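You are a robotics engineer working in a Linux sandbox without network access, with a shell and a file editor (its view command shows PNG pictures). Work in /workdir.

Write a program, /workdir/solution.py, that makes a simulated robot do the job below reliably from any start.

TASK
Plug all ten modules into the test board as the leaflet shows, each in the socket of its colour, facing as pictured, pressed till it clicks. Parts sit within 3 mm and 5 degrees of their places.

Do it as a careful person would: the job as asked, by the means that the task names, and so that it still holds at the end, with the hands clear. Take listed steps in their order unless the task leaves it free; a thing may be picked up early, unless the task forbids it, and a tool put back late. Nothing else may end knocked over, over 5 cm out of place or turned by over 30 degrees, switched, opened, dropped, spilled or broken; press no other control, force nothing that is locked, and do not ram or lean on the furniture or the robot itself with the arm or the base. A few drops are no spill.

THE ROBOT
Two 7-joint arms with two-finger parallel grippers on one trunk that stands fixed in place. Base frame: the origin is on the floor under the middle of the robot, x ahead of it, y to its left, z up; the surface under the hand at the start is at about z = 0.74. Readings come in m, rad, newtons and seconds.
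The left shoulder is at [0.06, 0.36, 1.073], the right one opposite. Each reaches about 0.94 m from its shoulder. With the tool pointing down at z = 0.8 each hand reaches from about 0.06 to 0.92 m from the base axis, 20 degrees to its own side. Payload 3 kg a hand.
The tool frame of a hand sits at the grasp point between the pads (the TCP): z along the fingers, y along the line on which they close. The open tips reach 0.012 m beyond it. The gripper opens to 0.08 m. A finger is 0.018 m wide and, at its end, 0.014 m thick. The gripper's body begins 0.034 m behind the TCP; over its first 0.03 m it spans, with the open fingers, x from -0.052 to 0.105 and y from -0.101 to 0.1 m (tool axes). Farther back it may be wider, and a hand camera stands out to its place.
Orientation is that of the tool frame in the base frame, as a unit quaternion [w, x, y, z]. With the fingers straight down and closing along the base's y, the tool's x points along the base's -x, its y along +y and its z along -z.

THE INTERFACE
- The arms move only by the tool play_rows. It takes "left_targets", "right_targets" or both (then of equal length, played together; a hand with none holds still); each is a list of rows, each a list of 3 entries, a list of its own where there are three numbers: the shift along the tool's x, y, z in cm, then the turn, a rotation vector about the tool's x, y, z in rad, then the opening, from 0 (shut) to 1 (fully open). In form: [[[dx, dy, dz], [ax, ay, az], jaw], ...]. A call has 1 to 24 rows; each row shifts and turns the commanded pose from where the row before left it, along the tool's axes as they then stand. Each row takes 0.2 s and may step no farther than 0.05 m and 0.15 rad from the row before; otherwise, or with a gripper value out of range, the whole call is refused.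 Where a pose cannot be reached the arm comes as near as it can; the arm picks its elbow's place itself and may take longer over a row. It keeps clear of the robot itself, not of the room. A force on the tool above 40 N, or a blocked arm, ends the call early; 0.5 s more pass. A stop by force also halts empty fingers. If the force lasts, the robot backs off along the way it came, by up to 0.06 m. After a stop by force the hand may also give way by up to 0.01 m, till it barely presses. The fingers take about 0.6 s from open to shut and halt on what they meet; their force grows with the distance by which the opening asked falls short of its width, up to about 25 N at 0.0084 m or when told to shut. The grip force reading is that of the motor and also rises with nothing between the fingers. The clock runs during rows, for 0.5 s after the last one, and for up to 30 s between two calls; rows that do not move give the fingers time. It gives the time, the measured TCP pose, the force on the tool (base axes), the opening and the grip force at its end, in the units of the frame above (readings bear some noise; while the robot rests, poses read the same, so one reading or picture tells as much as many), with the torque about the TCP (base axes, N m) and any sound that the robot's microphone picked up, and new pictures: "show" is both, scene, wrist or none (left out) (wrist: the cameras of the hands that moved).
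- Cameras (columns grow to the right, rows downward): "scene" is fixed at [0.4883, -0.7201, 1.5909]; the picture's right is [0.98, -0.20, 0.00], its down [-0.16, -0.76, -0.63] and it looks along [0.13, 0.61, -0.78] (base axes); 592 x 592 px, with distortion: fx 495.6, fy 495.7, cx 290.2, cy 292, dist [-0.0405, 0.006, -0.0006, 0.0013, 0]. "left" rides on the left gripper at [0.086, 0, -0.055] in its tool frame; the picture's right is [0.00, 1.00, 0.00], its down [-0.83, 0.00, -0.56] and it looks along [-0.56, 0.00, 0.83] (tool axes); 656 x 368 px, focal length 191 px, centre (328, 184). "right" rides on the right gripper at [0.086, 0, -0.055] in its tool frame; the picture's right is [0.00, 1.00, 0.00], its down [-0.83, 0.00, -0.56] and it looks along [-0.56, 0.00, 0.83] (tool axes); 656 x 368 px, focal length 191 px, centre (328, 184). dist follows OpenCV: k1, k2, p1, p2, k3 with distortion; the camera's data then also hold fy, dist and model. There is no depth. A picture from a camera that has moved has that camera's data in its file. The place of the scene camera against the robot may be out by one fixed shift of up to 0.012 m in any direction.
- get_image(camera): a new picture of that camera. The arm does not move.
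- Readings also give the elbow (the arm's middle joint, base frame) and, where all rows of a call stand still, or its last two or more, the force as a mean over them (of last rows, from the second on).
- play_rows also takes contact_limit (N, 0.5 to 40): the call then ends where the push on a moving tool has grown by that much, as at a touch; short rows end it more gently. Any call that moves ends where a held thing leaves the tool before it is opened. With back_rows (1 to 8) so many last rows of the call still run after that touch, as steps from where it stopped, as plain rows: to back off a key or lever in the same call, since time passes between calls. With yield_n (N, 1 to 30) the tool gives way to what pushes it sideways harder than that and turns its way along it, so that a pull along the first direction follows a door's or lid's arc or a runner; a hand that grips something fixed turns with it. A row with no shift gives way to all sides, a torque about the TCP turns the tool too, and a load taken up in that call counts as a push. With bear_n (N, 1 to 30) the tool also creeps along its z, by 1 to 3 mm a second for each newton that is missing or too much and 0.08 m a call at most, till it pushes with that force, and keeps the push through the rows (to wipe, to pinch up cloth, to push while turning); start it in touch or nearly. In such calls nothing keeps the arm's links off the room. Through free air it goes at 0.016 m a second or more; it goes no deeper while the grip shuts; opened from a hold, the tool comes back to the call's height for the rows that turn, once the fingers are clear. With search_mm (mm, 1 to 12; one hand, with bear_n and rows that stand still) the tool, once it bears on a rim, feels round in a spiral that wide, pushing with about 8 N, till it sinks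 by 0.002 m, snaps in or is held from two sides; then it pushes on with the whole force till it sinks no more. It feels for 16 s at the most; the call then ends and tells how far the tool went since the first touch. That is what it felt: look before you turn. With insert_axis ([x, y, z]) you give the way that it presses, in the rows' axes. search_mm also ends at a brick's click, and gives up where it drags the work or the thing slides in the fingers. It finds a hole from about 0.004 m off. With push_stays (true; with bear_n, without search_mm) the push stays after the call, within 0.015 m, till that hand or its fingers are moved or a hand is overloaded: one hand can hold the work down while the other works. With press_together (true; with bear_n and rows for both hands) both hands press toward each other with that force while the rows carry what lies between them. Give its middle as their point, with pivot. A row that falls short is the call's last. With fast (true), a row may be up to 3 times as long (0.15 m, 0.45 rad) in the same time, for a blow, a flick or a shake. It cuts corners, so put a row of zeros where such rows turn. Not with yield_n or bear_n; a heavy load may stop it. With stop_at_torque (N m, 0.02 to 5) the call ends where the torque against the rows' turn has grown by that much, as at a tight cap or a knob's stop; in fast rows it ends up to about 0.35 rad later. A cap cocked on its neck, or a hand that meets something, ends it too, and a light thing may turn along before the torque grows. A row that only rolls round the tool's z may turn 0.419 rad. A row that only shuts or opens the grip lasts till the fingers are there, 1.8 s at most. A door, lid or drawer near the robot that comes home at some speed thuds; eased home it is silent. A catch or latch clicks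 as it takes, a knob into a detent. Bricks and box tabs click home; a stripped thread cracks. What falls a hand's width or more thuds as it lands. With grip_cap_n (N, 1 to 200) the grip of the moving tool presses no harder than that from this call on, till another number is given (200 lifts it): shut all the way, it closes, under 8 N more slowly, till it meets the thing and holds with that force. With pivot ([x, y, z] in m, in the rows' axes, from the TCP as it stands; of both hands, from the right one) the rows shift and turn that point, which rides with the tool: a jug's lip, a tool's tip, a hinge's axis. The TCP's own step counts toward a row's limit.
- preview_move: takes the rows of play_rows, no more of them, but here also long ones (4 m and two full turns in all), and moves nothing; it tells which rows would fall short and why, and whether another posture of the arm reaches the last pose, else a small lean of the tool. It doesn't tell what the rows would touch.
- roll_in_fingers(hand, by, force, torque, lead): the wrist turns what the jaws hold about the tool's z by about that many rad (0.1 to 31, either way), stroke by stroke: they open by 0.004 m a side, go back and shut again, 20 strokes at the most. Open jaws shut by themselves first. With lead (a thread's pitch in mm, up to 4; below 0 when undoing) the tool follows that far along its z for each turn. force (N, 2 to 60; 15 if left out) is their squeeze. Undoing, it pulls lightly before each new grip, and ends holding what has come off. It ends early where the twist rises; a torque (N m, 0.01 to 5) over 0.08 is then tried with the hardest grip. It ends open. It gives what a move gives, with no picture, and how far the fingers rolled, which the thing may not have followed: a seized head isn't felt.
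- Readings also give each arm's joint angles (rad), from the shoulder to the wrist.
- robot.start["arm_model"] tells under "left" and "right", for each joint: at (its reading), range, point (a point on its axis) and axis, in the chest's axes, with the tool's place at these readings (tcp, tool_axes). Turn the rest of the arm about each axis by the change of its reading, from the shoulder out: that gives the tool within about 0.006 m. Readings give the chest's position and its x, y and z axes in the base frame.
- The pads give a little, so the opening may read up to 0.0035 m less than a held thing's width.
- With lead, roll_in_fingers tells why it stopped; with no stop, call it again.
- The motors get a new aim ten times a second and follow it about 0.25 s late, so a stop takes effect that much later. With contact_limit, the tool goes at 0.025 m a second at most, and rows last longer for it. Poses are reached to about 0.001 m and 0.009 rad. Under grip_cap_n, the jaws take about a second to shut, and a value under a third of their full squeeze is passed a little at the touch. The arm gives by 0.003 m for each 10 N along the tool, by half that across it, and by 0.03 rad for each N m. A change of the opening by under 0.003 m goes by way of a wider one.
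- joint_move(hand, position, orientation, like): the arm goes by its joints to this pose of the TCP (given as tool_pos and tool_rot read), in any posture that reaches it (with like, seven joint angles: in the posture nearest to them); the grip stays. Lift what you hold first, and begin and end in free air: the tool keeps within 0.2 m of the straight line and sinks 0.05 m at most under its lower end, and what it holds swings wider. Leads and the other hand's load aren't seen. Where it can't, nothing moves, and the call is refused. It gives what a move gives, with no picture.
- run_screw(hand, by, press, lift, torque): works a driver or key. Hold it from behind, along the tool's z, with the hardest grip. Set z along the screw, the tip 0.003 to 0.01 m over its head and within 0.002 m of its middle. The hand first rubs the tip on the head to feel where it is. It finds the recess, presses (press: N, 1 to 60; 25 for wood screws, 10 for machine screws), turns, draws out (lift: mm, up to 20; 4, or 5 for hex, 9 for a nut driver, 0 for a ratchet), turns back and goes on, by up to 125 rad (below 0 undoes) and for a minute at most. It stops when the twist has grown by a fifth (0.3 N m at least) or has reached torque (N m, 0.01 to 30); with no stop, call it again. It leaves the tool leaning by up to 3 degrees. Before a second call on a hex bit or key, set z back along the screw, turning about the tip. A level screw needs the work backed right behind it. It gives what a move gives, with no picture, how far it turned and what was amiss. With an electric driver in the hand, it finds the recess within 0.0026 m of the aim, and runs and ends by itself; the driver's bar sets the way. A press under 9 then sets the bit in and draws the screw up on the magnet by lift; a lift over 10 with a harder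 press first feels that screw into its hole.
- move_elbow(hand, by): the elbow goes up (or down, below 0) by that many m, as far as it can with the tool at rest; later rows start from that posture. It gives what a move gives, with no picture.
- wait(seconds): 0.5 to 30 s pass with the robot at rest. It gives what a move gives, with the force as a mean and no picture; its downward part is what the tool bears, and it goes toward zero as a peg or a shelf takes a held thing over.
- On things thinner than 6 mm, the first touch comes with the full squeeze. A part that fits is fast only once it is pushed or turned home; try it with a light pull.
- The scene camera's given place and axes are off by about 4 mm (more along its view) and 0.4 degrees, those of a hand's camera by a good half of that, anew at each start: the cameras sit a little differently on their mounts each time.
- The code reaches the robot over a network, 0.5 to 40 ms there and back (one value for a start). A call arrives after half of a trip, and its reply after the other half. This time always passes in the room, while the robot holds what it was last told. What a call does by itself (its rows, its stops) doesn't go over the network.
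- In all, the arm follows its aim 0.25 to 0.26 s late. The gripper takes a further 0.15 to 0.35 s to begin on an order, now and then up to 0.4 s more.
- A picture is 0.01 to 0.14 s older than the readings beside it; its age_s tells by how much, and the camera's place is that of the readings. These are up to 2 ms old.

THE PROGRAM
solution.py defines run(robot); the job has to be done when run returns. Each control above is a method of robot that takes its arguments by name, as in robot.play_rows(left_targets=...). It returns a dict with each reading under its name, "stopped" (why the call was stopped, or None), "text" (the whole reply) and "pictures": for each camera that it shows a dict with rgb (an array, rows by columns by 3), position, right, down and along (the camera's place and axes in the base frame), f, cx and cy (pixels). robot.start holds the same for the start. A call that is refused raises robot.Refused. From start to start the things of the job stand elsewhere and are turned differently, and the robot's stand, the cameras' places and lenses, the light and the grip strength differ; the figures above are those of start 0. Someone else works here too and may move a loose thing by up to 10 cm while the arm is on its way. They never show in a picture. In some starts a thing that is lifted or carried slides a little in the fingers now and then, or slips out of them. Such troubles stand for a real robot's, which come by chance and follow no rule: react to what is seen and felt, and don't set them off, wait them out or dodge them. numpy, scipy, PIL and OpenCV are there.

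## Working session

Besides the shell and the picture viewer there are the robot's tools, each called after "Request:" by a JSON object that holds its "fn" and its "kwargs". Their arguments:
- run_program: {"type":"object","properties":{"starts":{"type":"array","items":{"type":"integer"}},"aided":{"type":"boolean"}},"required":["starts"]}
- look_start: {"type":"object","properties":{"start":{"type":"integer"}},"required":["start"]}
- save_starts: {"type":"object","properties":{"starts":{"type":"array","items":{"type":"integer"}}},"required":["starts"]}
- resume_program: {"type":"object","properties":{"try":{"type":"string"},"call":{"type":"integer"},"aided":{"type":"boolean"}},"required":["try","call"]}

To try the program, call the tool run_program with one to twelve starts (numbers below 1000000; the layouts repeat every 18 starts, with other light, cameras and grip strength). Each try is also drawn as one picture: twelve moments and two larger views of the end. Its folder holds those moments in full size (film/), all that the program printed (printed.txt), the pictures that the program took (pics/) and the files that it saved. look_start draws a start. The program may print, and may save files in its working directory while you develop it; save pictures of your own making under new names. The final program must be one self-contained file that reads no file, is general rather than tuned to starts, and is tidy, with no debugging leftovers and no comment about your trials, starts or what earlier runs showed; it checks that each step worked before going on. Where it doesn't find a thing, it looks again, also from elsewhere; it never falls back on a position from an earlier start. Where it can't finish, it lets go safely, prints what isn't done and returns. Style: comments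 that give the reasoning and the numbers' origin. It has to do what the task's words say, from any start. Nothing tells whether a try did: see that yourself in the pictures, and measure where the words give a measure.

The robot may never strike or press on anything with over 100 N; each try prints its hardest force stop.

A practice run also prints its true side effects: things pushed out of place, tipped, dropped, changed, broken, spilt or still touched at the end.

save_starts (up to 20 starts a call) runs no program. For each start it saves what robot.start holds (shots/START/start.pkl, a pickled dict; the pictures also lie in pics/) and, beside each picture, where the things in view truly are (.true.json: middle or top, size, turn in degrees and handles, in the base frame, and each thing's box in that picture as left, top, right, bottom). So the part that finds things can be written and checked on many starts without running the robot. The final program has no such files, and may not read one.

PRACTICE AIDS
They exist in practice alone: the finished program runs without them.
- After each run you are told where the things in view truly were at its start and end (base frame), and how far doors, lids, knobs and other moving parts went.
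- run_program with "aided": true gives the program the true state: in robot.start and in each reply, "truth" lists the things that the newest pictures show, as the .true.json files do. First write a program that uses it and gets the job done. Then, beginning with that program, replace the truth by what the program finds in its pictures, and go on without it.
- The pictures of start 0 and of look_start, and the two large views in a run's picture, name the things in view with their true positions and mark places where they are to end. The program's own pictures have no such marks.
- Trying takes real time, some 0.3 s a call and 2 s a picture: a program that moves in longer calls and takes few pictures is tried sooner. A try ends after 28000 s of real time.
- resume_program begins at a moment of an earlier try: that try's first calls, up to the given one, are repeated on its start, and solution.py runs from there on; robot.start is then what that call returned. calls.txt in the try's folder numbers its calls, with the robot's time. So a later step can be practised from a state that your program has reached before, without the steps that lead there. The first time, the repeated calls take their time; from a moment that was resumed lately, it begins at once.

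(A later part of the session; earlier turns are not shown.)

```bash
cd /workdir; ls -la . src dev; cat src/a_geometry.py src/b_models.py
```

```text
.:
total 13136
drwxr-xr-x  8 agent agent    4096 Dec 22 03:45 .
drwxr-xr-x 22 root  root     4096 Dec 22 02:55 ..
drwxr-xr-x  3 agent agent    4096 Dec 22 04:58 dev
-rw-r--r--  1 agent agent 3793755 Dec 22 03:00 m0.png
-rw-r--r--  1 agent agent 3662222 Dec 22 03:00 m1.png
drwxr-xr-x  2 agent agent    4096 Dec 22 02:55 pics
drwxr-xr-x 31 agent agent    4096 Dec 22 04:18 runs
drwxr-xr-x 28 agent agent    4096 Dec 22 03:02 shots
-rw-r--r--  1 agent agent   22022 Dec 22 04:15 solution.py
drwxr-xr-x  2 agent agent    4096 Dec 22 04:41 src
drwxr-xr-x  3 agent agent    4096 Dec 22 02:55 start0
-rw-r--r--  1 agent agent     796 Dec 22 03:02 tab.py
-rw-r--r--  1 agent agent 1191652 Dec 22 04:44 v.png
-rw-r--r--  1 agent agent 1523161 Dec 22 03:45 v2.png
-rw-r--r--  1 agent agent 3203280 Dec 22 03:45 v3.png

dev:
total 5412
drwxr-xr-x 3 agent agent    4096 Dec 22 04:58 .
drwxr-xr-x 8 agent agent    4096 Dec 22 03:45 ..
-rw-r--r-- 1 agent agent    2780 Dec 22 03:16 ba.py
-rw-r--r-- 1 agent agent     200 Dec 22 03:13 brd.py
drwxr-xr-x 2 agent agent    4096 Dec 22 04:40 cache
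-rw-r--r-- 1 agent agent 5344521 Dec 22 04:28 col.pkl
-rw-r--r-- 1 agent agent    5200 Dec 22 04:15 collect_main.py
-rw-r--r-- 1 agent agent    2781 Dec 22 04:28 colours.py
-rw-r--r-- 1 agent agent    1147 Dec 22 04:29 colstat.py
-rw-r--r-- 1 agent agent     589 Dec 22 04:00 data.py
-rw-r--r-- 1 agent agent    1079 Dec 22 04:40 em.py
-rw-r--r-- 1 agent agent    2318 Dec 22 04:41 env.py
-rw-r--r-- 1 agent agent     886 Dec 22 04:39 faces.py
-rw-r--r-- 1 agent agent    1025 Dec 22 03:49 fing.py
-rw-r--r-- 1 agent agent    5402 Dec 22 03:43 fit.py
-rw-r--r-- 1 agent agent     490 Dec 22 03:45 fitboard.py
-rw-r--r-- 1 agent agent    1192 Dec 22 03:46 fitmods.py
-rw-r--r-- 1 agent agent    1437 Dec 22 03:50 fitunder.py
-rw-r--r-- 1 agent agent    1402 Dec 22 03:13 geo.py
-rw-r--r-- 1 agent agent    1003 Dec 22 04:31 handmask.py
-rw-r--r-- 1 agent agent     256 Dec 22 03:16 he11.npy
-rw-r--r-- 1 agent agent   10603 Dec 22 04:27 lab.pkl
-rw-r--r-- 1 agent agent    1188 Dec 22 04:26 label.py
-rw-r--r-- 1 agent agent     875 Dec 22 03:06 leaf.py
-rw-r--r-- 1 agent agent    2072 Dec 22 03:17 lib0.py
-rw-r--r-- 1 agent agent     457 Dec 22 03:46 m11.pkl
-rw-r--r-- 1 agent agent     792 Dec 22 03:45 models.py
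-rw-r--r-- 1 agent agent    1473 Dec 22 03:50 mods.py
-rw-r--r-- 1 agent agent     772 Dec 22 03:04 mont.py
-rw-r--r-- 1 agent agent     525 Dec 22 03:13 orb.py
-rw-r--r-- 1 agent agent     810 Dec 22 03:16 orth.py
-rw-r--r-- 1 agent agent     870 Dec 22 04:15 ortho.py
-rw-r--r-- 1 agent agent     897 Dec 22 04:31 paintfit.py
-rw-r--r-- 1 agent agent    1072 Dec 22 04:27 perhand.py
-rw-r--r-- 1 agent agent    1262 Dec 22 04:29 pock.py
-rw-r--r-- 1 agent agent     718 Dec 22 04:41 purp.py
-rw-r--r-- 1 agent agent     727 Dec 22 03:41 show.py
-rw-r--r-- 1 agent agent     464 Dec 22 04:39 showmod.py
-rw-r--r-- 1 agent agent     516 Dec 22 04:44 showodds.py
-rw-r--r-- 1 agent agent    1968 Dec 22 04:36 tfix.py
-rw-r--r-- 1 agent agent     761 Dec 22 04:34 tmap.py
-rw-r--r-- 1 agent agent    1095 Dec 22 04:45 tmod.py
-rw-r--r-- 1 agent agent    1866 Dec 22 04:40 tones.py
-rw-r--r-- 1 agent agent     847 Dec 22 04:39 truefit.py
-rw-r--r-- 1 agent agent     946 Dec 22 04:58 tspots.py

src:
total 56
drwxr-xr-x 2 agent agent  4096 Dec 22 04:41 .
drwxr-xr-x 8 agent agent  4096 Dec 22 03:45 ..
-rw-r--r-- 1 agent agent  5908 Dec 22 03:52 a_geometry.py
-rw-r--r-- 1 agent agent  6141 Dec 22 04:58 b_models.py
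-rw-r--r-- 1 agent agent 24499 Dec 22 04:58 c_vision.py
-rw-r--r-- 1 agent agent  5665 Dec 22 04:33 d_hand.py
import functools
import itertools

import cv2
import numpy as np
from scipy import ndimage
from scipy.spatial import ConvexHull
from scipy.spatial.transform import Rotation

MM = 1e-3
DEG = np.pi / 180
X, Y, Z = np.eye(3)
TABLE = 0.740  # height of the mat, as felt with the finger tips


# ------------------------------------------------------------------ geometry

def turn(vector):
    """Rotation matrix (or matrices) of a rotation vector."""
    return Rotation.from_rotvec(vector).as_matrix()


def turn_vector(matrix):
    return Rotation.from_matrix(matrix).as_rotvec()


def unit(v):
    return v / np.maximum(np.linalg.norm(v, axis=-1, keepdims=True), 1e-12)


def pose(position=(0, 0, 0), rotation=np.eye(3)):
    """A 4 x 4 pose; broadcasts over leading axes."""
    position, rotation = np.asarray(position, float), np.asarray(rotation)
    T = np.zeros(np.broadcast_shapes(position.shape[:-1], rotation.shape[:-2]) + (4, 4))
    T[..., :3, :3], T[..., :3, 3], T[..., 3, 3] = rotation, position, 1
    return T


def inverse(T):
    return np.linalg.inv(T)


def carry(T, points):
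    """The points (n x 3) moved by the pose or poses T."""
    return points @ np.swapaxes(T[..., :3, :3], -1, -2) + T[..., None, :3, 3]


def spread(n):
    """n directions spread evenly over the sphere (Fibonacci spiral)."""
    z = 1 - (2 * np.arange(n) + 1) / n
    a = np.arange(n) * np.pi * (3 - 5 ** 0.5)
    return np.stack([np.sqrt(1 - z * z) * np.cos(a), np.sqrt(1 - z * z) * np.sin(a), z], 1)


class Solid:
    """A convex piece of one paint, given by its corners in mm."""

    def __init__(self, paint, corners):
        self.paint = paint
        hull = ConvexHull(np.asarray(corners, float) * MM)
        self.corners = hull.points[hull.vertices]
        self.triangles, self.facing = hull.points[hull.simplices], hull.equations[:, :3]
        _, first = np.unique(np.round(self.facing, 4) + 0.0, axis=0, return_index=True)
        self.planes = hull.equations[first]
        self.edges = [(*np.delete(self.triangles[i], k, 0), self.facing[i], self.facing[j])
                      for i, around in enumerate(hull.neighbors) for k, j in enumerate(around)
                      if i < j and self.facing[i] @ self.facing[j] < 0.9999]


def box(paint, xs, ys, zs, bevel=0.0):
    """A box; a single number for a side means that length, centred on zero."""
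    spans = np.array([(-s / 2, s / 2) if np.isscalar(s) else s for s in (xs, ys, zs)], float)
    middle, half = spans.mean(1), np.ptp(spans, axis=1) / 2
    return Solid(paint, [middle + np.array(sign) * (half - bevel * (1 - axis))
                         for sign in itertools.product((-1, 1), repeat=3) for axis in np.eye(3)])


def prism(paint, outline, zs):
    return Solid(paint, [(x, y, z) for x, y in outline for z in zs])


def disc(paint, x, y, radius, zs, sides=12):
    a = (np.arange(sides) + 0.5) * 2 * np.pi / sides
    return prism(paint, zip(x + radius * np.cos(a), y + radius * np.sin(a)), zs)


def trapezoid(paint, front, back, depth, zs, x=0.0, y=0.0):
    return prism(paint, [(x + s * w / 2, y + d / 2) for s in (-1, 1)
                         for w, d in ((front, -depth), (back, depth))], zs)


class Shape:
    """Solids that move together, with points sampled along their edges."""

    def __init__(self, solids, step=1.0 * MM):
        self.solids = solids
        self.corners = np.vstack([s.corners for s in solids])
        self.planes = np.vstack([s.planes for s in solids]).astype(np.float32)
        self.first = np.cumsum([0] + [len(s.planes) for s in solids[:-1]])
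        rows = []
        for k, solid in enumerate(solids):
            for a, b, left, right in solid.edges:
                length = np.linalg.norm(b - a)
                n = int(length / step + 0.7)
                rows += [(*(a + (b - a) * (i + 0.5) / n), *(b - a) / length, *left, *right, k)
                         for i in range(n)]
        rows = np.array(rows)
        # An edge buried in, or running on flush into, a solid of the same paint shows nothing.
        paints = np.array([s.paint for s in solids])
        owner = rows[:, 12].astype(int)
        twins = (paints[owner, None] == paints) & (owner[:, None] != np.arange(len(solids)))
        rows = rows[~(twins & (self.gaps(rows[:, :3]) < 0.01 * MM)).any(1)]
        self.points, self.tangents, self.left, self.right = np.split(rows[:, :12], 4, axis=1)
        self.owner = rows[:, 12].astype(int)
        self.sharp = (self.left * self.right).sum(1) < 0.45

    def gaps(self, points):
        """About how far each point lies outside each solid (below zero: inside)."""
        heights = points.astype(np.float32) @ self.planes[:, :3].T + self.planes[:, 3]
        return np.maximum.reduceat(heights, self.first, axis=-1)

    def entries(self, starts, rays, shrink=0.0):
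        """Where, in ray lengths, each ray enters each solid; infinite where it misses."""
        heights = starts.astype(np.float32) @ self.planes[:, :3].T + (self.planes[:, 3] + shrink)
        slopes = rays.astype(np.float32) @ self.planes[:, :3].T
        slopes[slopes == 0] = 1e-12
        t = -heights / slopes
        enter = np.maximum.reduceat(np.where(slopes < 0, t, 0), self.first, axis=-1)
        leave = np.minimum.reduceat(np.where(slopes > 0, t, np.inf), self.first, axis=-1)
        return np.where(enter < leave, enter, np.inf)

    def hides(self, points, eye):
        """Whether the shape stands between each point and the eye."""
        return self.entries(points, eye - points, 0.02 * MM).min(-1) < 1

    def outline(self, eye):
        """Indices of the edge points that show from the eye: rims and sharp creases."""
        sight = eye - self.points
        left, right = (sight * self.left).sum(1) > 0, (sight * self.right).sum(1) > 0
        index = np.nonzero((left != right) | (left & self.sharp))[0]
        return index[~self.hides(self.points[index], eye)]


# -------------------------------------------------------------------- models
# Sizes are in mm, measured by fitting edges to hand camera pictures. A module's frame lies in
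# the middle of its pin's foot, and when it is plugged its axes are the board's: x to the
# right, y away from the robot. Pins and sockets are trapezoids with the wide side in front.

def wire_loop():
    """The red loop on the power plug: five bends of a wire 4 mm thick."""
    bends = [(25, 0)] + [(29.6, a) for a in np.radians([0, 45, 90, 135, 180])] + [(25, np.pi)]
    u = np.radians(np.arange(22.5, 360, 45))
    radius = 4.5 + 2 * np.cos(u)
    rings = [np.stack([radius * np.cos(a), 2 * np.sin(u), z + radius * np.sin(a)], 1)
             for z, a in bends]
    return [Solid("red", np.vstack(pair)) for pair in zip(rings, rings[1:])]


class Kind:
    """A kind of module: its looks, the part that can be gripped and its sockets."""

    def __init__(self, name, pin, body, sockets, housing, solids):
        self.name, self.pin, self.sockets, self.housing = name, pin, sockets, housing
        self.shape = Shape([trapezoid("pin", *pin, (0, 9))] + solids)
        self.hull = self.shape.corners[ConvexHull(self.shape.corners).vertices]
        self.paints = sorted({solid.paint for solid in self.shape.solids})
        width, depth, bottom, top = body
        self.body = np.array([[-width / 2, -depth / 2, bottom], [width / 2, depth / 2, top]]) * MM
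        self.middle = self.body.mean(0)


# In the leaflet's order. The features stand where the leaflet has them.
KINDS = [
    Kind("blue", (22, 18, 5), (30, 12, 9, 36), [(-80, 42), (-40, 42), (40, 42), (80, 42)],
         (27.7, 12.3),
         [box("black", 30, 12, (9, 11)), box("black", 30, (1, 2.6), (11, 36)),
          box("blue", 28, (-6, 1), (13, 35))]
         + [box("black", (x - 2.8, x + 2.8), (2.6, 5), (z - 3.5, z + 3.5))
            for x in (-9, 0, 9) for z in (19, 29)]),
    Kind("black", (9, 6, 6), (13.2, 13.2, 12, 36), [(0, 42)], (15.4, 13.6),
         [box("black", 16, 14, (9, 12)), disc("black", 0, 0, 6.6, (12, 35.5)),
          disc("white", 0, 0, 5.2, (35.5, 36)), box("stripe", 3.6, (-6.7, -6), (14, 34))]),
    Kind("teal", (27, 23.5, 8), (36, 36, 9, 28), [(0, -22.3)], (33.7, 14.1),
         [box("teal", 36, 36, (9, 28), 1.5), box("white", 6.3, (-6.4, 1.6), (28, 28.2)),
          prism("white", [(-8, 1.6), (8, 1.6), (0, 12)], (28, 28.2))]
         + [disc("black", x, y, 1.8, (28, 28.2), 8) for x in (-13.2, 13.2) for y in (-13.2, 13.2)]),
    Kind("beige", (14, 10, 7), (26, 26, 9, 22), [(-68, -3.6)], (19.9, 13.3),
         [box("metal", 26, 26, (9, 16)), box("beige", 24, 24, (16, 22), 0.7),
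          box("white", 17, 17, (22, 22.1)), disc("metal", 0, -2.6, 1.3, (22.1, 22.5), 8)]),
    Kind("purple", (18, 14.5, 6.8), (32, 22, 9, 24), [(68, -3.7)], (24.4, 13.7),
         [box("purple", 32, 22, (9, 20)), disc("gold", 11.3, 0, 3, (20, 24))]
         + [box("purple", (-16, 6), (y - 0.8, y + 0.8), (20, 24)) for y in np.linspace(-10, 10, 7)]),
    Kind("white", (17, 13.5, 4.8), (28, 14, 9, 24), [(-68, -46.3)], (24, 11),
         [box("white", 28, 14, (9, 24), 1), disc("gold", 9.5, 0, 2.4, (24, 26.5), 6),
          disc("black", 9.5, 0, 1.5, (26.5, 37), 8)]),
    Kind("yellow", (14.5, 11, 8), (21, 12, 9, 25), [(68, -46.3)], (21.2, 14.6),
         [box("yellow", 21, 12, (9, 25), 1)] + wire_loop()),
]

SEAT, RIM = 16.3 * MM, 24.6 * MM  # over the table: a plugged module's foot, a socket's rim


def board_shape():
    solids = [box("steel", 243, 163.4, (0, 5.8)), box("green", 200, 136, (14.4, 16))]
    for kind in KINDS:
        (w, d), (front, back, depth) = kind.housing, kind.pin
        for x, y in kind.sockets:
            solids += [box(kind.name, (x - w / 2, x + w / 2), (y - d / 2, y + d / 2), (16, 24.6)),
                       trapezoid("hole", front + 0.5, back + 0.4, depth + 0.4, (24.6, 24.7), x, y)]
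    return Shape(solids, 2 * MM)


def holder_shape(size, pockets):
    solids = [box("grey", *size, (0, 6))]
    for x, y, w, d in pockets:
        solids += [box(paint, (x - w / 2 + wall, x + w / 2 - wall), (y - d / 2 + wall, y + d / 2 - wall), zs)
                   for paint, wall, zs in (("pocket", 0, (6, 16)), ("hole", 3, (16, 16.1)))]
    return Shape(solids, 2 * MM)


BOARD = board_shape()
HOLDERS = [
    holder_shape((175, 180), [(-42.5, 45, 29.5, 12.5), (42.5, 45, 12.5, 29.5),
                              (-42.5, -45, 12.5, 29.5), (42.5, -45, 29.5, 12.5)]),
    holder_shape((180, 250), [(-50, 75, 21.5, 14.5), (45, 95, 13.5, 16.5), (-50, -5, 24.5, 12.5),
                              (45, 5, 15.5, 34.5), (-50, -85, 14.5, 25.5), (45, -85, 22, 15.5)]),
]
# The leaflet leans back by 30 degrees; its frame lies under the middle of its lower edge.
LEAFLET = Shape([Solid("paper", [(x, y, z) for x in (-210, 210)
                                 for y, z in ((0, 0), (0, 5), (150, 265), (193, 0))])], 5 * MM)


# The hand camera in the tool's frame; its axes are the picture's right, down and along.
LENS = pose((0.086, 0, -0.055), turn(-34 * DEG * Y) @ turn(90 * DEG * Z))


@functools.lru_cache(None)
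def hand_shape(inner, outer):
    """The hand with its fingers anywhere between two openings (mm), in the tool's frame."""
    solids = [Solid("hand", [(x, y, z) for y in (-101, 101)
                             for x, z in ((-32, -34), (32, -34), (-52, -42), (-52, -90), (45, -90))]),
              Solid("hand", [(x, y, z) for y in (-25, 25)
                             for x, z in ((30, -40), (70, -46), (99, -51), (106, -64), (30, -100))]),
              disc("hand", 0, 0, 62, (-260, -90), 8)]
    for side in (-1, 1):
        near, far = side * inner / 2, side * (outer / 2 + 14.5)
        solids += [Solid("hand", [(s * x, y, z) for s in (-1, 1) for y in (near, far)
                                  for x, z in ((6.5, 12.3), (9.2, 9), (9.2, -6))]),
                   Solid("hand", [(s * x, y, z) for s in (-1, 1) for x, y, z in (
                       (9.5, near + side * 9, -4), (9.5, far, -4),
                       (13, near + side * 9, -34), (13, far + side * 18, -34))])]
    return Shape(solids, 3 * MM)
```

```bash
cd /workdir; cat src/c_vision.py
```

```text
# ------------------------------------------------------------------ pictures
# A colour is taken as a tone: log brightness, log red/green and log blue/green, after the light
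# and the camera's cast have been taken out by the mat's colour. Most paints have two looks, lit
# and shaded. Each was measured on pictures of the parts: its share, its middle tone, and its
# spread in brightness, in saturation and in hue.

MAT_RGB = np.array([60, 75, 100])
PAINTS = {
    "mat": [(.9, 4.44, -.18, .25, .13, .055, .018), (.1, 4.0, -.17, .23, .35, .07, .025)],
    "grey": [(.9, 4.5, -.03, .04, .13, .02, .015), (.1, 4.0, -.05, .07, .3, .05, .018)],
    "steel": [(.5, 4.65, -.03, .02, .25, .02, .025), (.5, 4.15, -.11, .01, .28, .05, .09)],
    "green": [(.8, 4.44, -.45, -.27, .17, .18, .025), (.2, 4.1, -.67, -.31, .33, .35, .15)],
    "pocket": [(1, 4.05, -.04, .04, .4, .025, .015)],
    "hole": [(.5, 3.25, -.05, .06, .42, .04, .035), (.5, 3.5, -.3, .1, .5, .55, .55)],
    "pin": [(.4, 4.9, .02, -.08, .28, .03, .018), (.6, 3.85, -.08, .09, .42, .15, .09)],
    "black": [(.5, 3.8, -.01, .04, .34, .04, .02), (.5, 3.3, -.09, .17, .38, .13, .05)],
    "white": [(.9, 5.1, .01, -.03, .27, .02, .026), (.1, 4.4, -.03, -.02, .33, .05, .05)],
    "stripe": [(1, 4.7, 0, 0, .3, .03, .025)],
    "blue": [(.4, 4.45, -.42, .5, .28, .12, .04), (.6, 3.6, -.64, .75, .32, .23, .12)],
    "teal": [(.7, 4.43, -.98, -.03, .27, .24, .02), (.3, 3.7, -1.1, .08, .26, .29, .1)],
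    "metal": [(.3, 5.15, 0, .01, .18, .02, .015), (.7, 4.27, -.1, .15, .26, .11, .026)],
    "beige": [(.6, 4.9, .2, -.21, .2, .04, .016), (.4, 4.55, .16, -.17, .4, .08, .04)],
    "purple": [(.6, 4.44, .47, .77, .27, .17, .035), (.4, 3.75, .44, 1, .28, .3, .14)],
    "gold": [(1, 4.75, .12, -.39, .36, .14, .05)],
    "yellow": [(1, 4.42, .21, -.98, .33, .25, .04)],
    "red": [(1, 4.0, 1.02, -.25, .36, .14, .25)],
}
SURE = 3.0  # no pixel counts for more than this, as log odds
ODD = -1.0  # log likelihood of a colour that belongs to nothing known


def likelihood(tones, paint):
    """Log likelihood of the tones under a paint; heavy-tailed, for print and highlights."""
    looks = []
    for share, *numbers in PAINTS[paint]:
        middle, spreads = np.float32(numbers).reshape(2, 3)
        a, b = unit(middle[1:] + [-0.02, 0.025])  # greys take their tint from the mat
        off = (tones - middle) @ np.float32([[1, 0, 0], [0, a, b], [0, b, -a]] / spreads)
        looks.append(np.log(share / spreads.prod()) - 4 * np.log1p(np.einsum("...i,...i", off, off) / 5))
    return np.max(looks, 0)


def white_balance(views):
    """Gains that give the mat, which fills most of these views, its standard colour."""
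    logs = np.log(np.reshape([view.rgb[:200:4, ::4] for view in views], (-1, 3)) + 1.0)
    tints = logs - logs.mean(1, keepdims=True)
    mat = np.linalg.norm(tints - np.median(tints, 0), axis=1) < 0.1
    return MAT_RGB / np.exp(np.median(logs[mat].mean(1)) + np.median(tints[mat], 0))


def sample(image, uv, method=cv2.INTER_LINEAR):
    """The image's values at the pixels uv; zero outside."""
    shape = uv.shape[:-1] + image.shape[2:]
    if not uv.size:
        return np.zeros(shape)
    return cv2.remap(image, np.float32(uv).reshape(len(uv), -1, 2), None, method).reshape(shape)


def blurred(image, sigma):
    return cv2.GaussianBlur(image, (0, 0), sigma)


def grown(mask, pixels):
    round_brush = cv2.getStructuringElement(cv2.MORPH_ELLIPSE, (2 * pixels + 1,) * 2)
    return cv2.dilate(mask.astype(np.uint8), round_brush) > 0


class View:
    """A picture of a hand's camera. Its pose follows that hand's calibration."""

    def __init__(self, hand, picture):
        self.hand, self.rgb, self.focal = hand, picture["rgb"], picture["f"]
        self.centre = np.float32([picture["cx"], picture["cy"]]) - 0.5
        axes = np.stack([picture[name] for name in ("right", "down", "along")], 1)
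        self.told = pose(picture["position"], Rotation.from_matrix(axes).as_matrix())
        self.width = round(float(hand.read("gripper_width")) / MM)

    @property
    def pose(self):
        return pose(self.hand.offset) @ self.told @ self.hand.mount

    @property
    def tool(self):
        return pose(self.hand.offset) @ self.told @ inverse(LENS)

    @property
    def eye(self):
        return self.pose[:3, 3]

    def pixels(self, local):
        """Pixels of points in the camera's frame; those behind it land far outside."""
        return self.focal * local[..., :2] / np.maximum(local[..., 2:], 1 * MM) + self.centre

    def project(self, points):
        return self.pixels(carry(inverse(self.pose), points))

    def stencil(self, solids, T):
        """The pixels that these solids cover at the pose T."""
        mask = np.zeros(self.rgb.shape[:2], np.uint8)
        to_camera = inverse(self.pose) @ T
        for solid in solids:
            local = carry(to_camera, solid.corners)
            front = local[:, 2] > 5 * MM
            a, b = local[front, None], local[~front]  # what lies behind the lens is cut off
            cuts = a + (b - a) * (5 * MM - a[..., 2:]) / (b - a)[..., 2:]
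            if front.any():
                uv = self.pixels(np.vstack([local[front], cuts.reshape(-1, 3)]))
                cv2.fillConvexPoly(mask, cv2.convexHull(np.int32(uv * 16)), 1, shift=4)
        return mask > 0


class Sight:
    """A view read against what is known: fixtures lie behind, other things blank out pixels.

    Both are given as pairs of shape and pose.
    """

    def __init__(self, view, fixtures=(), others=(), margin=7):
        self.view, self.fixtures = view, fixtures
        self.image = blurred(view.rgb.astype(np.float32), 0.5)
        fingers = hand_shape(view.width, view.width).solids[3:]
        blank = grown(view.stencil(fingers, view.tool), margin)
        blank[322:] = blank[:2] = blank[:, :2] = blank[:, -2:] = True  # the gripper's body, the rim
        for shape, T in others:
            blank |= grown(view.stencil(shape.solids, T), 2)
        self.shown = np.float32(~blank)
        self.likelihood = functools.lru_cache(None)(functools.partial(likelihood, self.tones))

    def tones(self):
        # Mat, holders and board are about equally bright, so a wide median tells the light.
        image = self.image * np.float32(self.view.hand.balance)
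        light = cv2.medianBlur(np.uint8(np.clip(image[::4, ::4].mean(2), 30, 200)), 27)
        light = cv2.resize(blurred(np.float32(light), 3), image.shape[1::-1])
        logs = np.log(image * (float(MAT_RGB.mean()) / light[..., None]) + 8)
        return logs @ np.float32([[1 / 3, 1, 0], [1 / 3, -1, -1], [1 / 3, 0, 1]])

    def backdrop(self):
        """How likely each pixel is if it shows the mat or the fixture that lies there."""
        best = self.likelihood("mat")
        for shape, T in self.fixtures:
            for paint in dict.fromkeys(solid.paint for solid in shape.solids):
                mask = self.view.stencil([s for s in shape.solids if s.paint == paint], T)
                if mask.any():
                    best = np.where(grown(mask, 2), np.maximum(best, self.likelihood(paint)), best)
                    if paint in ("grey", "steel", "green"):  # a plate hides what lies under it
                        best = np.where(grown(~mask, 2), best, self.likelihood(paint))
        return best

    def odds(self, *paints):
        """Log odds, for each pixel, that it shows one of these paints and not the backdrop."""
        best = np.max([self.likelihood(paint) for paint in paints], 0)
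        return np.clip(best - np.maximum(self.backdrop, ODD), -SURE, SURE) * self.shown

    def grain(self):
        """How sharp an edge each pixel lies on (0 to 1), as cosine and sine of twice its angle."""
        gx, gy = (cv2.Sobel(self.tones, -1, *d, scale=1 / 8) for d in ((1, 0), (0, 1)))
        xx, xy, yy = ((a * b).sum(-1) for a, b in ((gx, gx), (gx, gy), (gy, gy)))
        return np.stack([yy - xx, -2 * xy], -1) * (self.shown / (xx + yy + 0.08 ** 2))[..., None]


# --------------------------------------------------------------- edge fitting

def edge_offsets(sight, shape, T, reach):
    """Looks for a picture edge within reach (pixels) across each visible edge point.

    Gives the points' indices, their normals in the picture, the offsets and their weights.
    """
    view = sight.view
    index = shape.outline((inverse(T) @ view.pose)[:3, 3])
    index = index[sample(sight.shown, view.project(carry(T, shape.points[index]))) > 0.99]
    points = carry(T, shape.points[index])
    uv = view.project(points)
    along = unit(view.project(points + 0.1 * MM * shape.tangents[index] @ T[:3, :3].T) - uv)
    across = along[:, ::-1] * [1, -1]
    steps = np.arange(-reach - 1, reach + 1.01, 0.5)
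    lines = uv[:, None] + across[:, None] * steps[:, None]
    profile = np.mean([sample(sight.image, lines + a * along[:, None], cv2.INTER_CUBIC)
                       for a in (-1, 0, 1)], 0)
    slope = np.linalg.norm(profile[:, 2:] - profile[:, :-2], axis=2)
    before, here, after, steps = slope[:, :-2], slope[:, 1:-1], slope[:, 2:], steps[2:-2]
    peaks = here * (here > before) * (here >= after)
    k = np.argmax(peaks * np.exp(-0.5 * (steps / (0.6 * reach)) ** 2), 1)
    before, here, after = (a[np.arange(len(k)), k] for a in (before, peaks, after))
    offset = steps[k] + 0.25 * (before - after) / np.minimum(before - 2 * here + after, -1e-6)
    contrast = here / (profile.mean((1, 2)) + 30)
    return index, across, np.where(here > 0, offset, 0), contrast ** 2 / (contrast ** 2 + 0.15 ** 2)


FLAT, FREE = (1, 1, 0, 0, 0, 1), (1, 1, 1, 1, 1, 1)  # shifts along and turns about x, y, z


def fit_edges(sights, shape, T, freedom, reaches=(3, 2, 1.5), hands=()):
    """Moves T till the shape's edges lie on those in the pictures (robust Gauss-Newton).

    With hands, their cameras' mounts and their offsets are fitted too.
    """
    prior = np.r_[np.repeat([10 * MM, 0.2], 3) * freedom,
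                  np.tile(np.repeat([3 * MM, 0.01, 0.4 * MM], 3), len(hands))]
    for reach in reaches:
        rows = []
        for sight in sights:
            view = sight.view
            index, across, offset, weight = edge_offsets(sight, shape, T, reach)
            to_camera = inverse(view.pose) @ T
            local = carry(to_camera, shape.points[index])
            depth = local[:, 2:]
            pull = np.c_[across, -(across * local[:, :2] / depth).sum(1)] * view.focal / depth
            own = pull @ to_camera[:3, :3]
            camera = -np.c_[pull, np.cross(local, pull), pull @ view.pose[:3, :3].T]
            rows.append(np.hstack([own, np.cross(shape.points[index], own)]
                                  + [camera * (hand is view.hand) for hand in hands]
                                  + [np.c_[offset, weight]]))
        rows = np.vstack(rows)
        A, offset, weight = rows[:, :-2] * prior, rows[:, -2], rows[:, -1]
        x = np.zeros(len(prior))
        for _ in range(6):
            w = weight / (1 + ((offset - A @ x) / (reach / 4)) ** 2)
            x = np.linalg.solve(A.T @ (A * w[:, None]) + np.eye(len(x)), A.T @ (w * offset))
        x = (x * prior).reshape(-1, 3)
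        T = T @ pose(x[0], turn(x[1]))
        for hand, (shift, twist, offset) in zip(hands, x[2:].reshape(-1, 3, 3)):
            hand.mount, hand.offset = hand.mount @ pose(shift, turn(twist)), hand.offset + offset
    return T


def edge_support(sights, shape, T):
    """From 0 to 1, how well the pictures show the shape's edges at this pose."""
    _, _, offset, weight = map(np.concatenate, zip(*(edge_offsets(s, shape, T, 2) for s in sights)))
    return (weight * np.exp(-0.5 * (offset / 0.6) ** 2)).sum() / (len(weight) + 1)


# ------------------------------------------------------- finding the fixtures

CELL = 4 * MM
GRID = np.stack(np.meshgrid(np.arange(0.2, 1.1, CELL), np.arange(-0.72, 0.72, CELL), [TABLE],
                            indexing="ij"), -1)[:, :, 0]


def from_above(sights, images, height):
    """The sights' images laid on the grid at that height and averaged; near views count most."""
    points, total, weights = GRID + height * Z, 0, 0.05
    for sight, image in zip(sights, images):
        uv = sight.view.project(points)
        nearness = (0.25 / np.linalg.norm(points - sight.view.eye, axis=-1)) ** 3
        weight = sample(sight.shown, uv) * nearness
        total, weights = total + sample(image, uv) * weight, weights + weight
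    return np.float32(total / weights)


def in_rectangle(points, T, xs, ys):
    """Whether points lie over a rectangle that is given in mm in the frame T."""
    x, y, _ = np.moveaxis(carry(inverse(T), points), -1, 0) / MM
    return (xs[0] < x) & (x < xs[1]) & (ys[0] < y) & (y < ys[1])


def best_placing(scores, pattern, yaws):
    """The pose on the table at which a pattern of weighted rectangles gathers the most score."""
    steps = np.arange(-70, 71) * CELL
    cells = np.stack(np.meshgrid(steps, steps, [0], indexing="ij"), -1)[:, :, 0]
    found = []
    for yaw in yaws:
        R = turn(yaw * Z)
        kernel = sum(weight * in_rectangle(cells, pose(rotation=R), xs, ys) for weight, xs, ys in pattern)
        sums = cv2.filter2D(scores, -1, np.float32(kernel), borderType=cv2.BORDER_CONSTANT)
        found.append((sums.max(), pose(GRID.reshape(-1, 3)[sums.argmax()], R)))
    return max(found, key=lambda pair: pair[0])[1]


def find_plate(sights, scores, shape, solid):
    """The pose of a flat shape, from a map of the paint of one of its solids."""
    w, d = solid.corners.max(0)[:2] / MM
    pattern = [(2, (-w, w), (-d, d)), (-1, (-w - 12, w + 12), (-d - 12, d + 12))]
    rough = best_placing(scores, pattern, np.arange(0, 180, 3) * DEG)
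    quarters = range(4) if abs(w - d) < 5 else (0, 2)
    fits = [fit_edges(sights, shape, rough @ pose(rotation=turn(Z * k * np.pi / 2)), FLAT, (6, 4, 3, 2))
            for k in quarters]
    return max(fits, key=lambda T: edge_support(sights, shape, T))


def find_leaflet(sights):
    """The leaflet's pose, by its lower edge: paper behind it, mat before it and to its sides."""
    paper = from_above(sights, [np.clip(ODD + 5 - s.backdrop, -SURE, SURE) for s in sights], 0)
    pattern = [(2, (-215, 215), (0, 24)), (-1, (-255, 255), (-24, 24))]
    rough = best_placing(paper, pattern, np.arange(-130, -50, 1.5) * DEG)
    return fit_edges(sights, LEAFLET, rough, FLAT, (8, 6, 4, 3, 2))


def find_mat(sights):
    """The grid's cells within the mat's outline."""
    blue = from_above(sights, [s.likelihood("mat") - ODD - 4 for s in sights], 0) > 0.5
    labels, _ = ndimage.label(ndimage.binary_opening(blue, iterations=3))
    cells = np.argwhere(labels == 1 + np.bincount(labels.ravel(), minlength=2)[1:].argmax())
    mask = np.zeros(blue.shape, np.uint8)
    return cv2.fillConvexPoly(mask, cv2.convexHull(np.int32(cells[:, ::-1])), 1) > 0


# -------------------------------------------------------- finding the modules

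SIDES = spread(400)  # a module's looks are tabled for these directions, 10 degrees apart
CUBE = Rotation.create_group("O").as_matrix()  # a boxy thing is easily mistaken by these turns
DICE = np.random.default_rng(0)


def appearance(kind, eye, count):
    """What an eye sees of a module: surface points with their paints and the area that they
    stand for (mm2), then edge points with their tangents and the length that they stand for."""
    shape = kind.shape
    along = unit(kind.middle - eye)
    right = unit(np.cross(along, np.eye(3)[abs(along).argmin()]))
    axes = np.array([right, np.cross(along, right)])
    flat = (shape.corners - eye) @ axes.T / ((shape.corners - eye) @ along)[:, None]
    even = np.outer(np.arange(3 * count), (0.75488, 0.56984)) % 1  # fills a square evenly
    rays = along + (flat.min(0) + even * np.ptp(flat, axis=0)) @ axes
    entries = shape.entries(eye[None], rays)
    hits = np.nonzero(np.isfinite(entries.min(1)))[0]
    area = len(hits) / len(rays) * np.prod(np.ptp(flat, axis=0) * np.linalg.norm(kind.middle - eye) / MM)
    hits, rim = np.resize(hits, count), shape.outline(eye)
    edges = rim[np.linspace(0, len(rim) - 1, count).astype(int)]
    paints = np.array([kind.paints.index(solid.paint) for solid in shape.solids])
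    return [np.float32(a) for a in (eye + rays[hits] * entries[hits].min(1)[:, None],
                                    paints[entries[hits].argmin(1)], area,
                                    shape.points[edges], shape.tangents[edges], len(rim))]


@functools.lru_cache(None)
def appearances(kind):
    rows = [appearance(kind, kind.middle + 0.145 * side, 100) for side in SIDES]
    return [np.array(column) for column in zip(*rows)]


class Matcher:
    """Scores poses of one kind of module against some sights.

    A pose earns the log odds of the paints over the area that it covers, and a bonus for each
    stretch of its edges that lies on an edge in the picture.
    """

    def __init__(self, kind, sights):
        self.kind, self.sights = kind, sights
        self.odds = [np.vstack([sight.odds(paint) for paint in kind.paints]) for sight in sights]
        self.soften(0.5)

    def soften(self, pixels):
        self.maps = [(blurred(odds, pixels), blurred(sight.grain, pixels))
                     for odds, sight in zip(self.odds, self.sights)]

    def terms(self, T, exact=False):
        """For each sight and pose: colour score, edge score and the area covered."""
        terms = []
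        for sight, (odds, grain) in zip(self.sights, self.maps):
            to_camera = np.float32(inverse(sight.view.pose) @ T)
            eyes = -np.einsum("ni,nij->nj", to_camera[:, :3, 3], to_camera[:, :3, :3])
            if exact:
                looks = map(np.array, zip(*(appearance(self.kind, eye, 1000) for eye in eyes)))
            else:
                side = ((eyes - self.kind.middle) @ SIDES.T).argmax(1)
                looks = (column[side] for column in appearances(self.kind))
            faces, paints, area, edges, tangents, length = looks
            uv = sight.view.pixels(carry(to_camera, faces))
            uv[..., 1] = np.clip(uv[..., 1], 0, len(grain) - 1) + paints * len(grain)
            local = carry(to_camera, edges)
            tangents = tangents @ np.swapaxes(to_camera[:, :3, :3], 1, 2)
            du, dv = (tangents[..., k] * local[..., 2] - local[..., k] * tangents[..., 2] for k in (0, 1))
            seen = sample(grain, sight.view.pixels(local))
            fit = (seen[..., 0] * (du * du - dv * dv) + seen[..., 1] * 2 * du * dv) / (du * du + dv * dv + 1e-12)
            terms.append([area * sample(odds, uv).mean(1), 4 * length * fit.mean(1), area])
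        return np.array(terms)

    def score(self, T, exact=False):
        sunk = np.maximum(TABLE - 2 * MM - carry(T, self.kind.hull)[..., 2].min(-1), 0)
        return self.terms(T, exact)[:, :2].sum(1).mean(0) - 50 * sunk / MM

    def about(self, shift, rotation):
        """A move of the module that turns it about its middle."""
        return pose(self.kind.middle + shift - rotation @ self.kind.middle, rotation)

    def climb(self, T, steps, freedom=FREE):
        """Improves each pose by trying random moves and taking the mean of the best ones."""
        for step in steps:
            moves = DICE.normal(size=(len(T), 10, 6)) * step * np.repeat([MM, 0.07], 3) * freedom
            moves = np.concatenate([moves, -moves], 1)
            tries = T[:, None] @ self.about(moves[..., :3], turn(moves[..., 3:].reshape(-1, 3)).reshape(-1, 20, 3, 3))
            best = np.argsort(self.score(tries.reshape(-1, 4, 4)).reshape(-1, 20), axis=1)[:, -4:]
            move = np.take_along_axis(moves, best[..., None], 1).mean(1)
            T = T @ self.about(move[:, :3], turn(move[:, 3:]))
        return T

    def best(self, T, count):
        """The best of these poses, leaving out those that are much like a better one."""
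        T, kept = T[np.argsort(-self.score(T))], []
        while len(T) and len(kept) < count:
            kept.append(T[0])
            T = T[apart(self.kind, T, T[0]) > 4 * MM]
        return np.array(kept)

    def guesses(self, near):
        """Rough poses: standing at every place about near, and lying anyhow at the likeliest."""
        steps = np.arange(-24, 25, 4) * MM
        heights = TABLE + self.kind.middle[2] + np.array([-8, 0, 6, 16]) * MM
        points = np.stack(np.meshgrid(steps + near[0], steps + near[1], heights), -1).reshape(-1, 3)
        votes = 0
        for sight in self.sights:
            size = 7 * MM * sight.view.focal / np.linalg.norm(sight.view.eye - near)
            votes += sample(blurred(sight.odds(*self.kind.paints), size), sight.view.project(points))
        points = points[np.argsort(-votes)]
        yaws = turn(np.outer(np.arange(16) * np.pi / 8, Z))
        turns = np.concatenate([(yaws[:4, None] @ CUBE).reshape(-1, 3, 3),
                                Rotation.random(200, DICE).as_matrix()])
        return np.concatenate([pose(places[:, None] - R @ self.kind.middle, R).reshape(-1, 4, 4)
                               for places, R in ((points[:200], yaws), (points[:60:5], turns))])

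    def search(self, near):
        """The module's likeliest poses near a place, best first, whichever way it lies."""
        self.soften(2.0)
        T = self.best(self.climb(self.best(self.guesses(near), 40), (3, 3, 2.5, 2, 1.5, 1.5)), 2)
        self.soften(1.2)
        T = (T[:, None] @ self.about(0, CUBE)).reshape(-1, 4, 4)
        T = self.climb(T, (2.5, 2, 2, 1.5, 1.5, 1, 1))
        self.soften(0.5)
        T = self.best(self.climb(self.best(T, 10), (1, 1, 0.7, 0.7, 0.5, 0.5)), 4)
        T = np.array([fit_edges(self.sights, self.kind.shape, one, FREE, (2, 1.5)) for one in T])
        return T[self.score(T, True).argmax()]

    def follow(self, T, freedom):
        """The pose close to T that fits best."""
        self.soften(1.2)
        T = self.climb(np.repeat(T[None], 6, 0), (2, 2, 2, 1.5, 1.5, 1, 1), freedom)
        self.soften(0.5)
        T = self.best(self.climb(T, (1, 0.7, 0.5), freedom), 1)[0]
        return fit_edges(self.sights, self.kind.shape, T, freedom, (2, 1.5))

    def colours(self, T):
        """For each sight, the mean log odds of the paints: over 1 if it is there, else under -1."""
        colour, _, area = self.terms(T[None], True)[..., 0].T
        return colour / area

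    def dot_contrast(self, T):
        """How much the beige module's dot stands out from the white patch at its place."""
        steps = np.arange(-6, 6.1, 0.5)
        x, y = (a.ravel() for a in np.meshgrid(steps, steps))
        patch = carry(T, np.stack([x, y, np.full_like(x, 22.1)], 1) * MM)
        shading = np.stack([x ** 0, x, y, x * x, x * y, y * y], 1)
        total = 0
        for sight in self.sights:
            uv = sight.view.project(patch)
            if unit(sight.view.eye - patch[0]) @ T[:3, 2] > 0.4 and sample(sight.shown, uv).min() > 0.99:
                grey = np.log(sample(sight.image, uv).mean(1) + 8)
                rest = grey - shading @ np.linalg.lstsq(shading, grey)[0]
                total += (rest[np.hypot(x, y + 2.6) < 1.5] ** 2).sum()
        return total

    def facing(self, T):
        """T, turned about the module's own z as fits best, and whether that is beyond doubt."""
        T = T @ pose(rotation=turn(np.outer(np.arange(4) * np.pi / 2, Z)))
        if self.kind.name == "beige":
            scores = np.array([self.dot_contrast(one) for one in T])
            return T[scores.argmax()], scores.max() > 3 * np.sort(scores)[-2] + 0.01
        T = np.array([fit_edges(self.sights, self.kind.shape, one, FREE, (2, 1.5)) for one in T])
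        scores = self.score(T, True)
        return T[scores.argmax()], scores.max() > np.sort(scores)[-2] + 70


def apart(kind, A, B):
    """How far a module's corners lie apart between two poses, at the most."""
    return np.linalg.norm(carry(A, kind.hull) - carry(B, kind.hull), axis=-1).max(-1)


def unexplained(sights, paints, region):
    """Places on the table, strongest first, where these paints show with nothing known there."""
    evidence = [np.clip(sight.odds(*paints), -0.3, None) for sight in sights]
    votes = np.max([blurred(from_above(sights, evidence, height * MM), 1.5) for height in (10, 25)], 0)
    peaks = (votes == ndimage.maximum_filter(votes, 11)) & (votes > 0.35) & region
    return GRID[peaks][np.argsort(-votes[peaks])] + 18 * MM * Z
```

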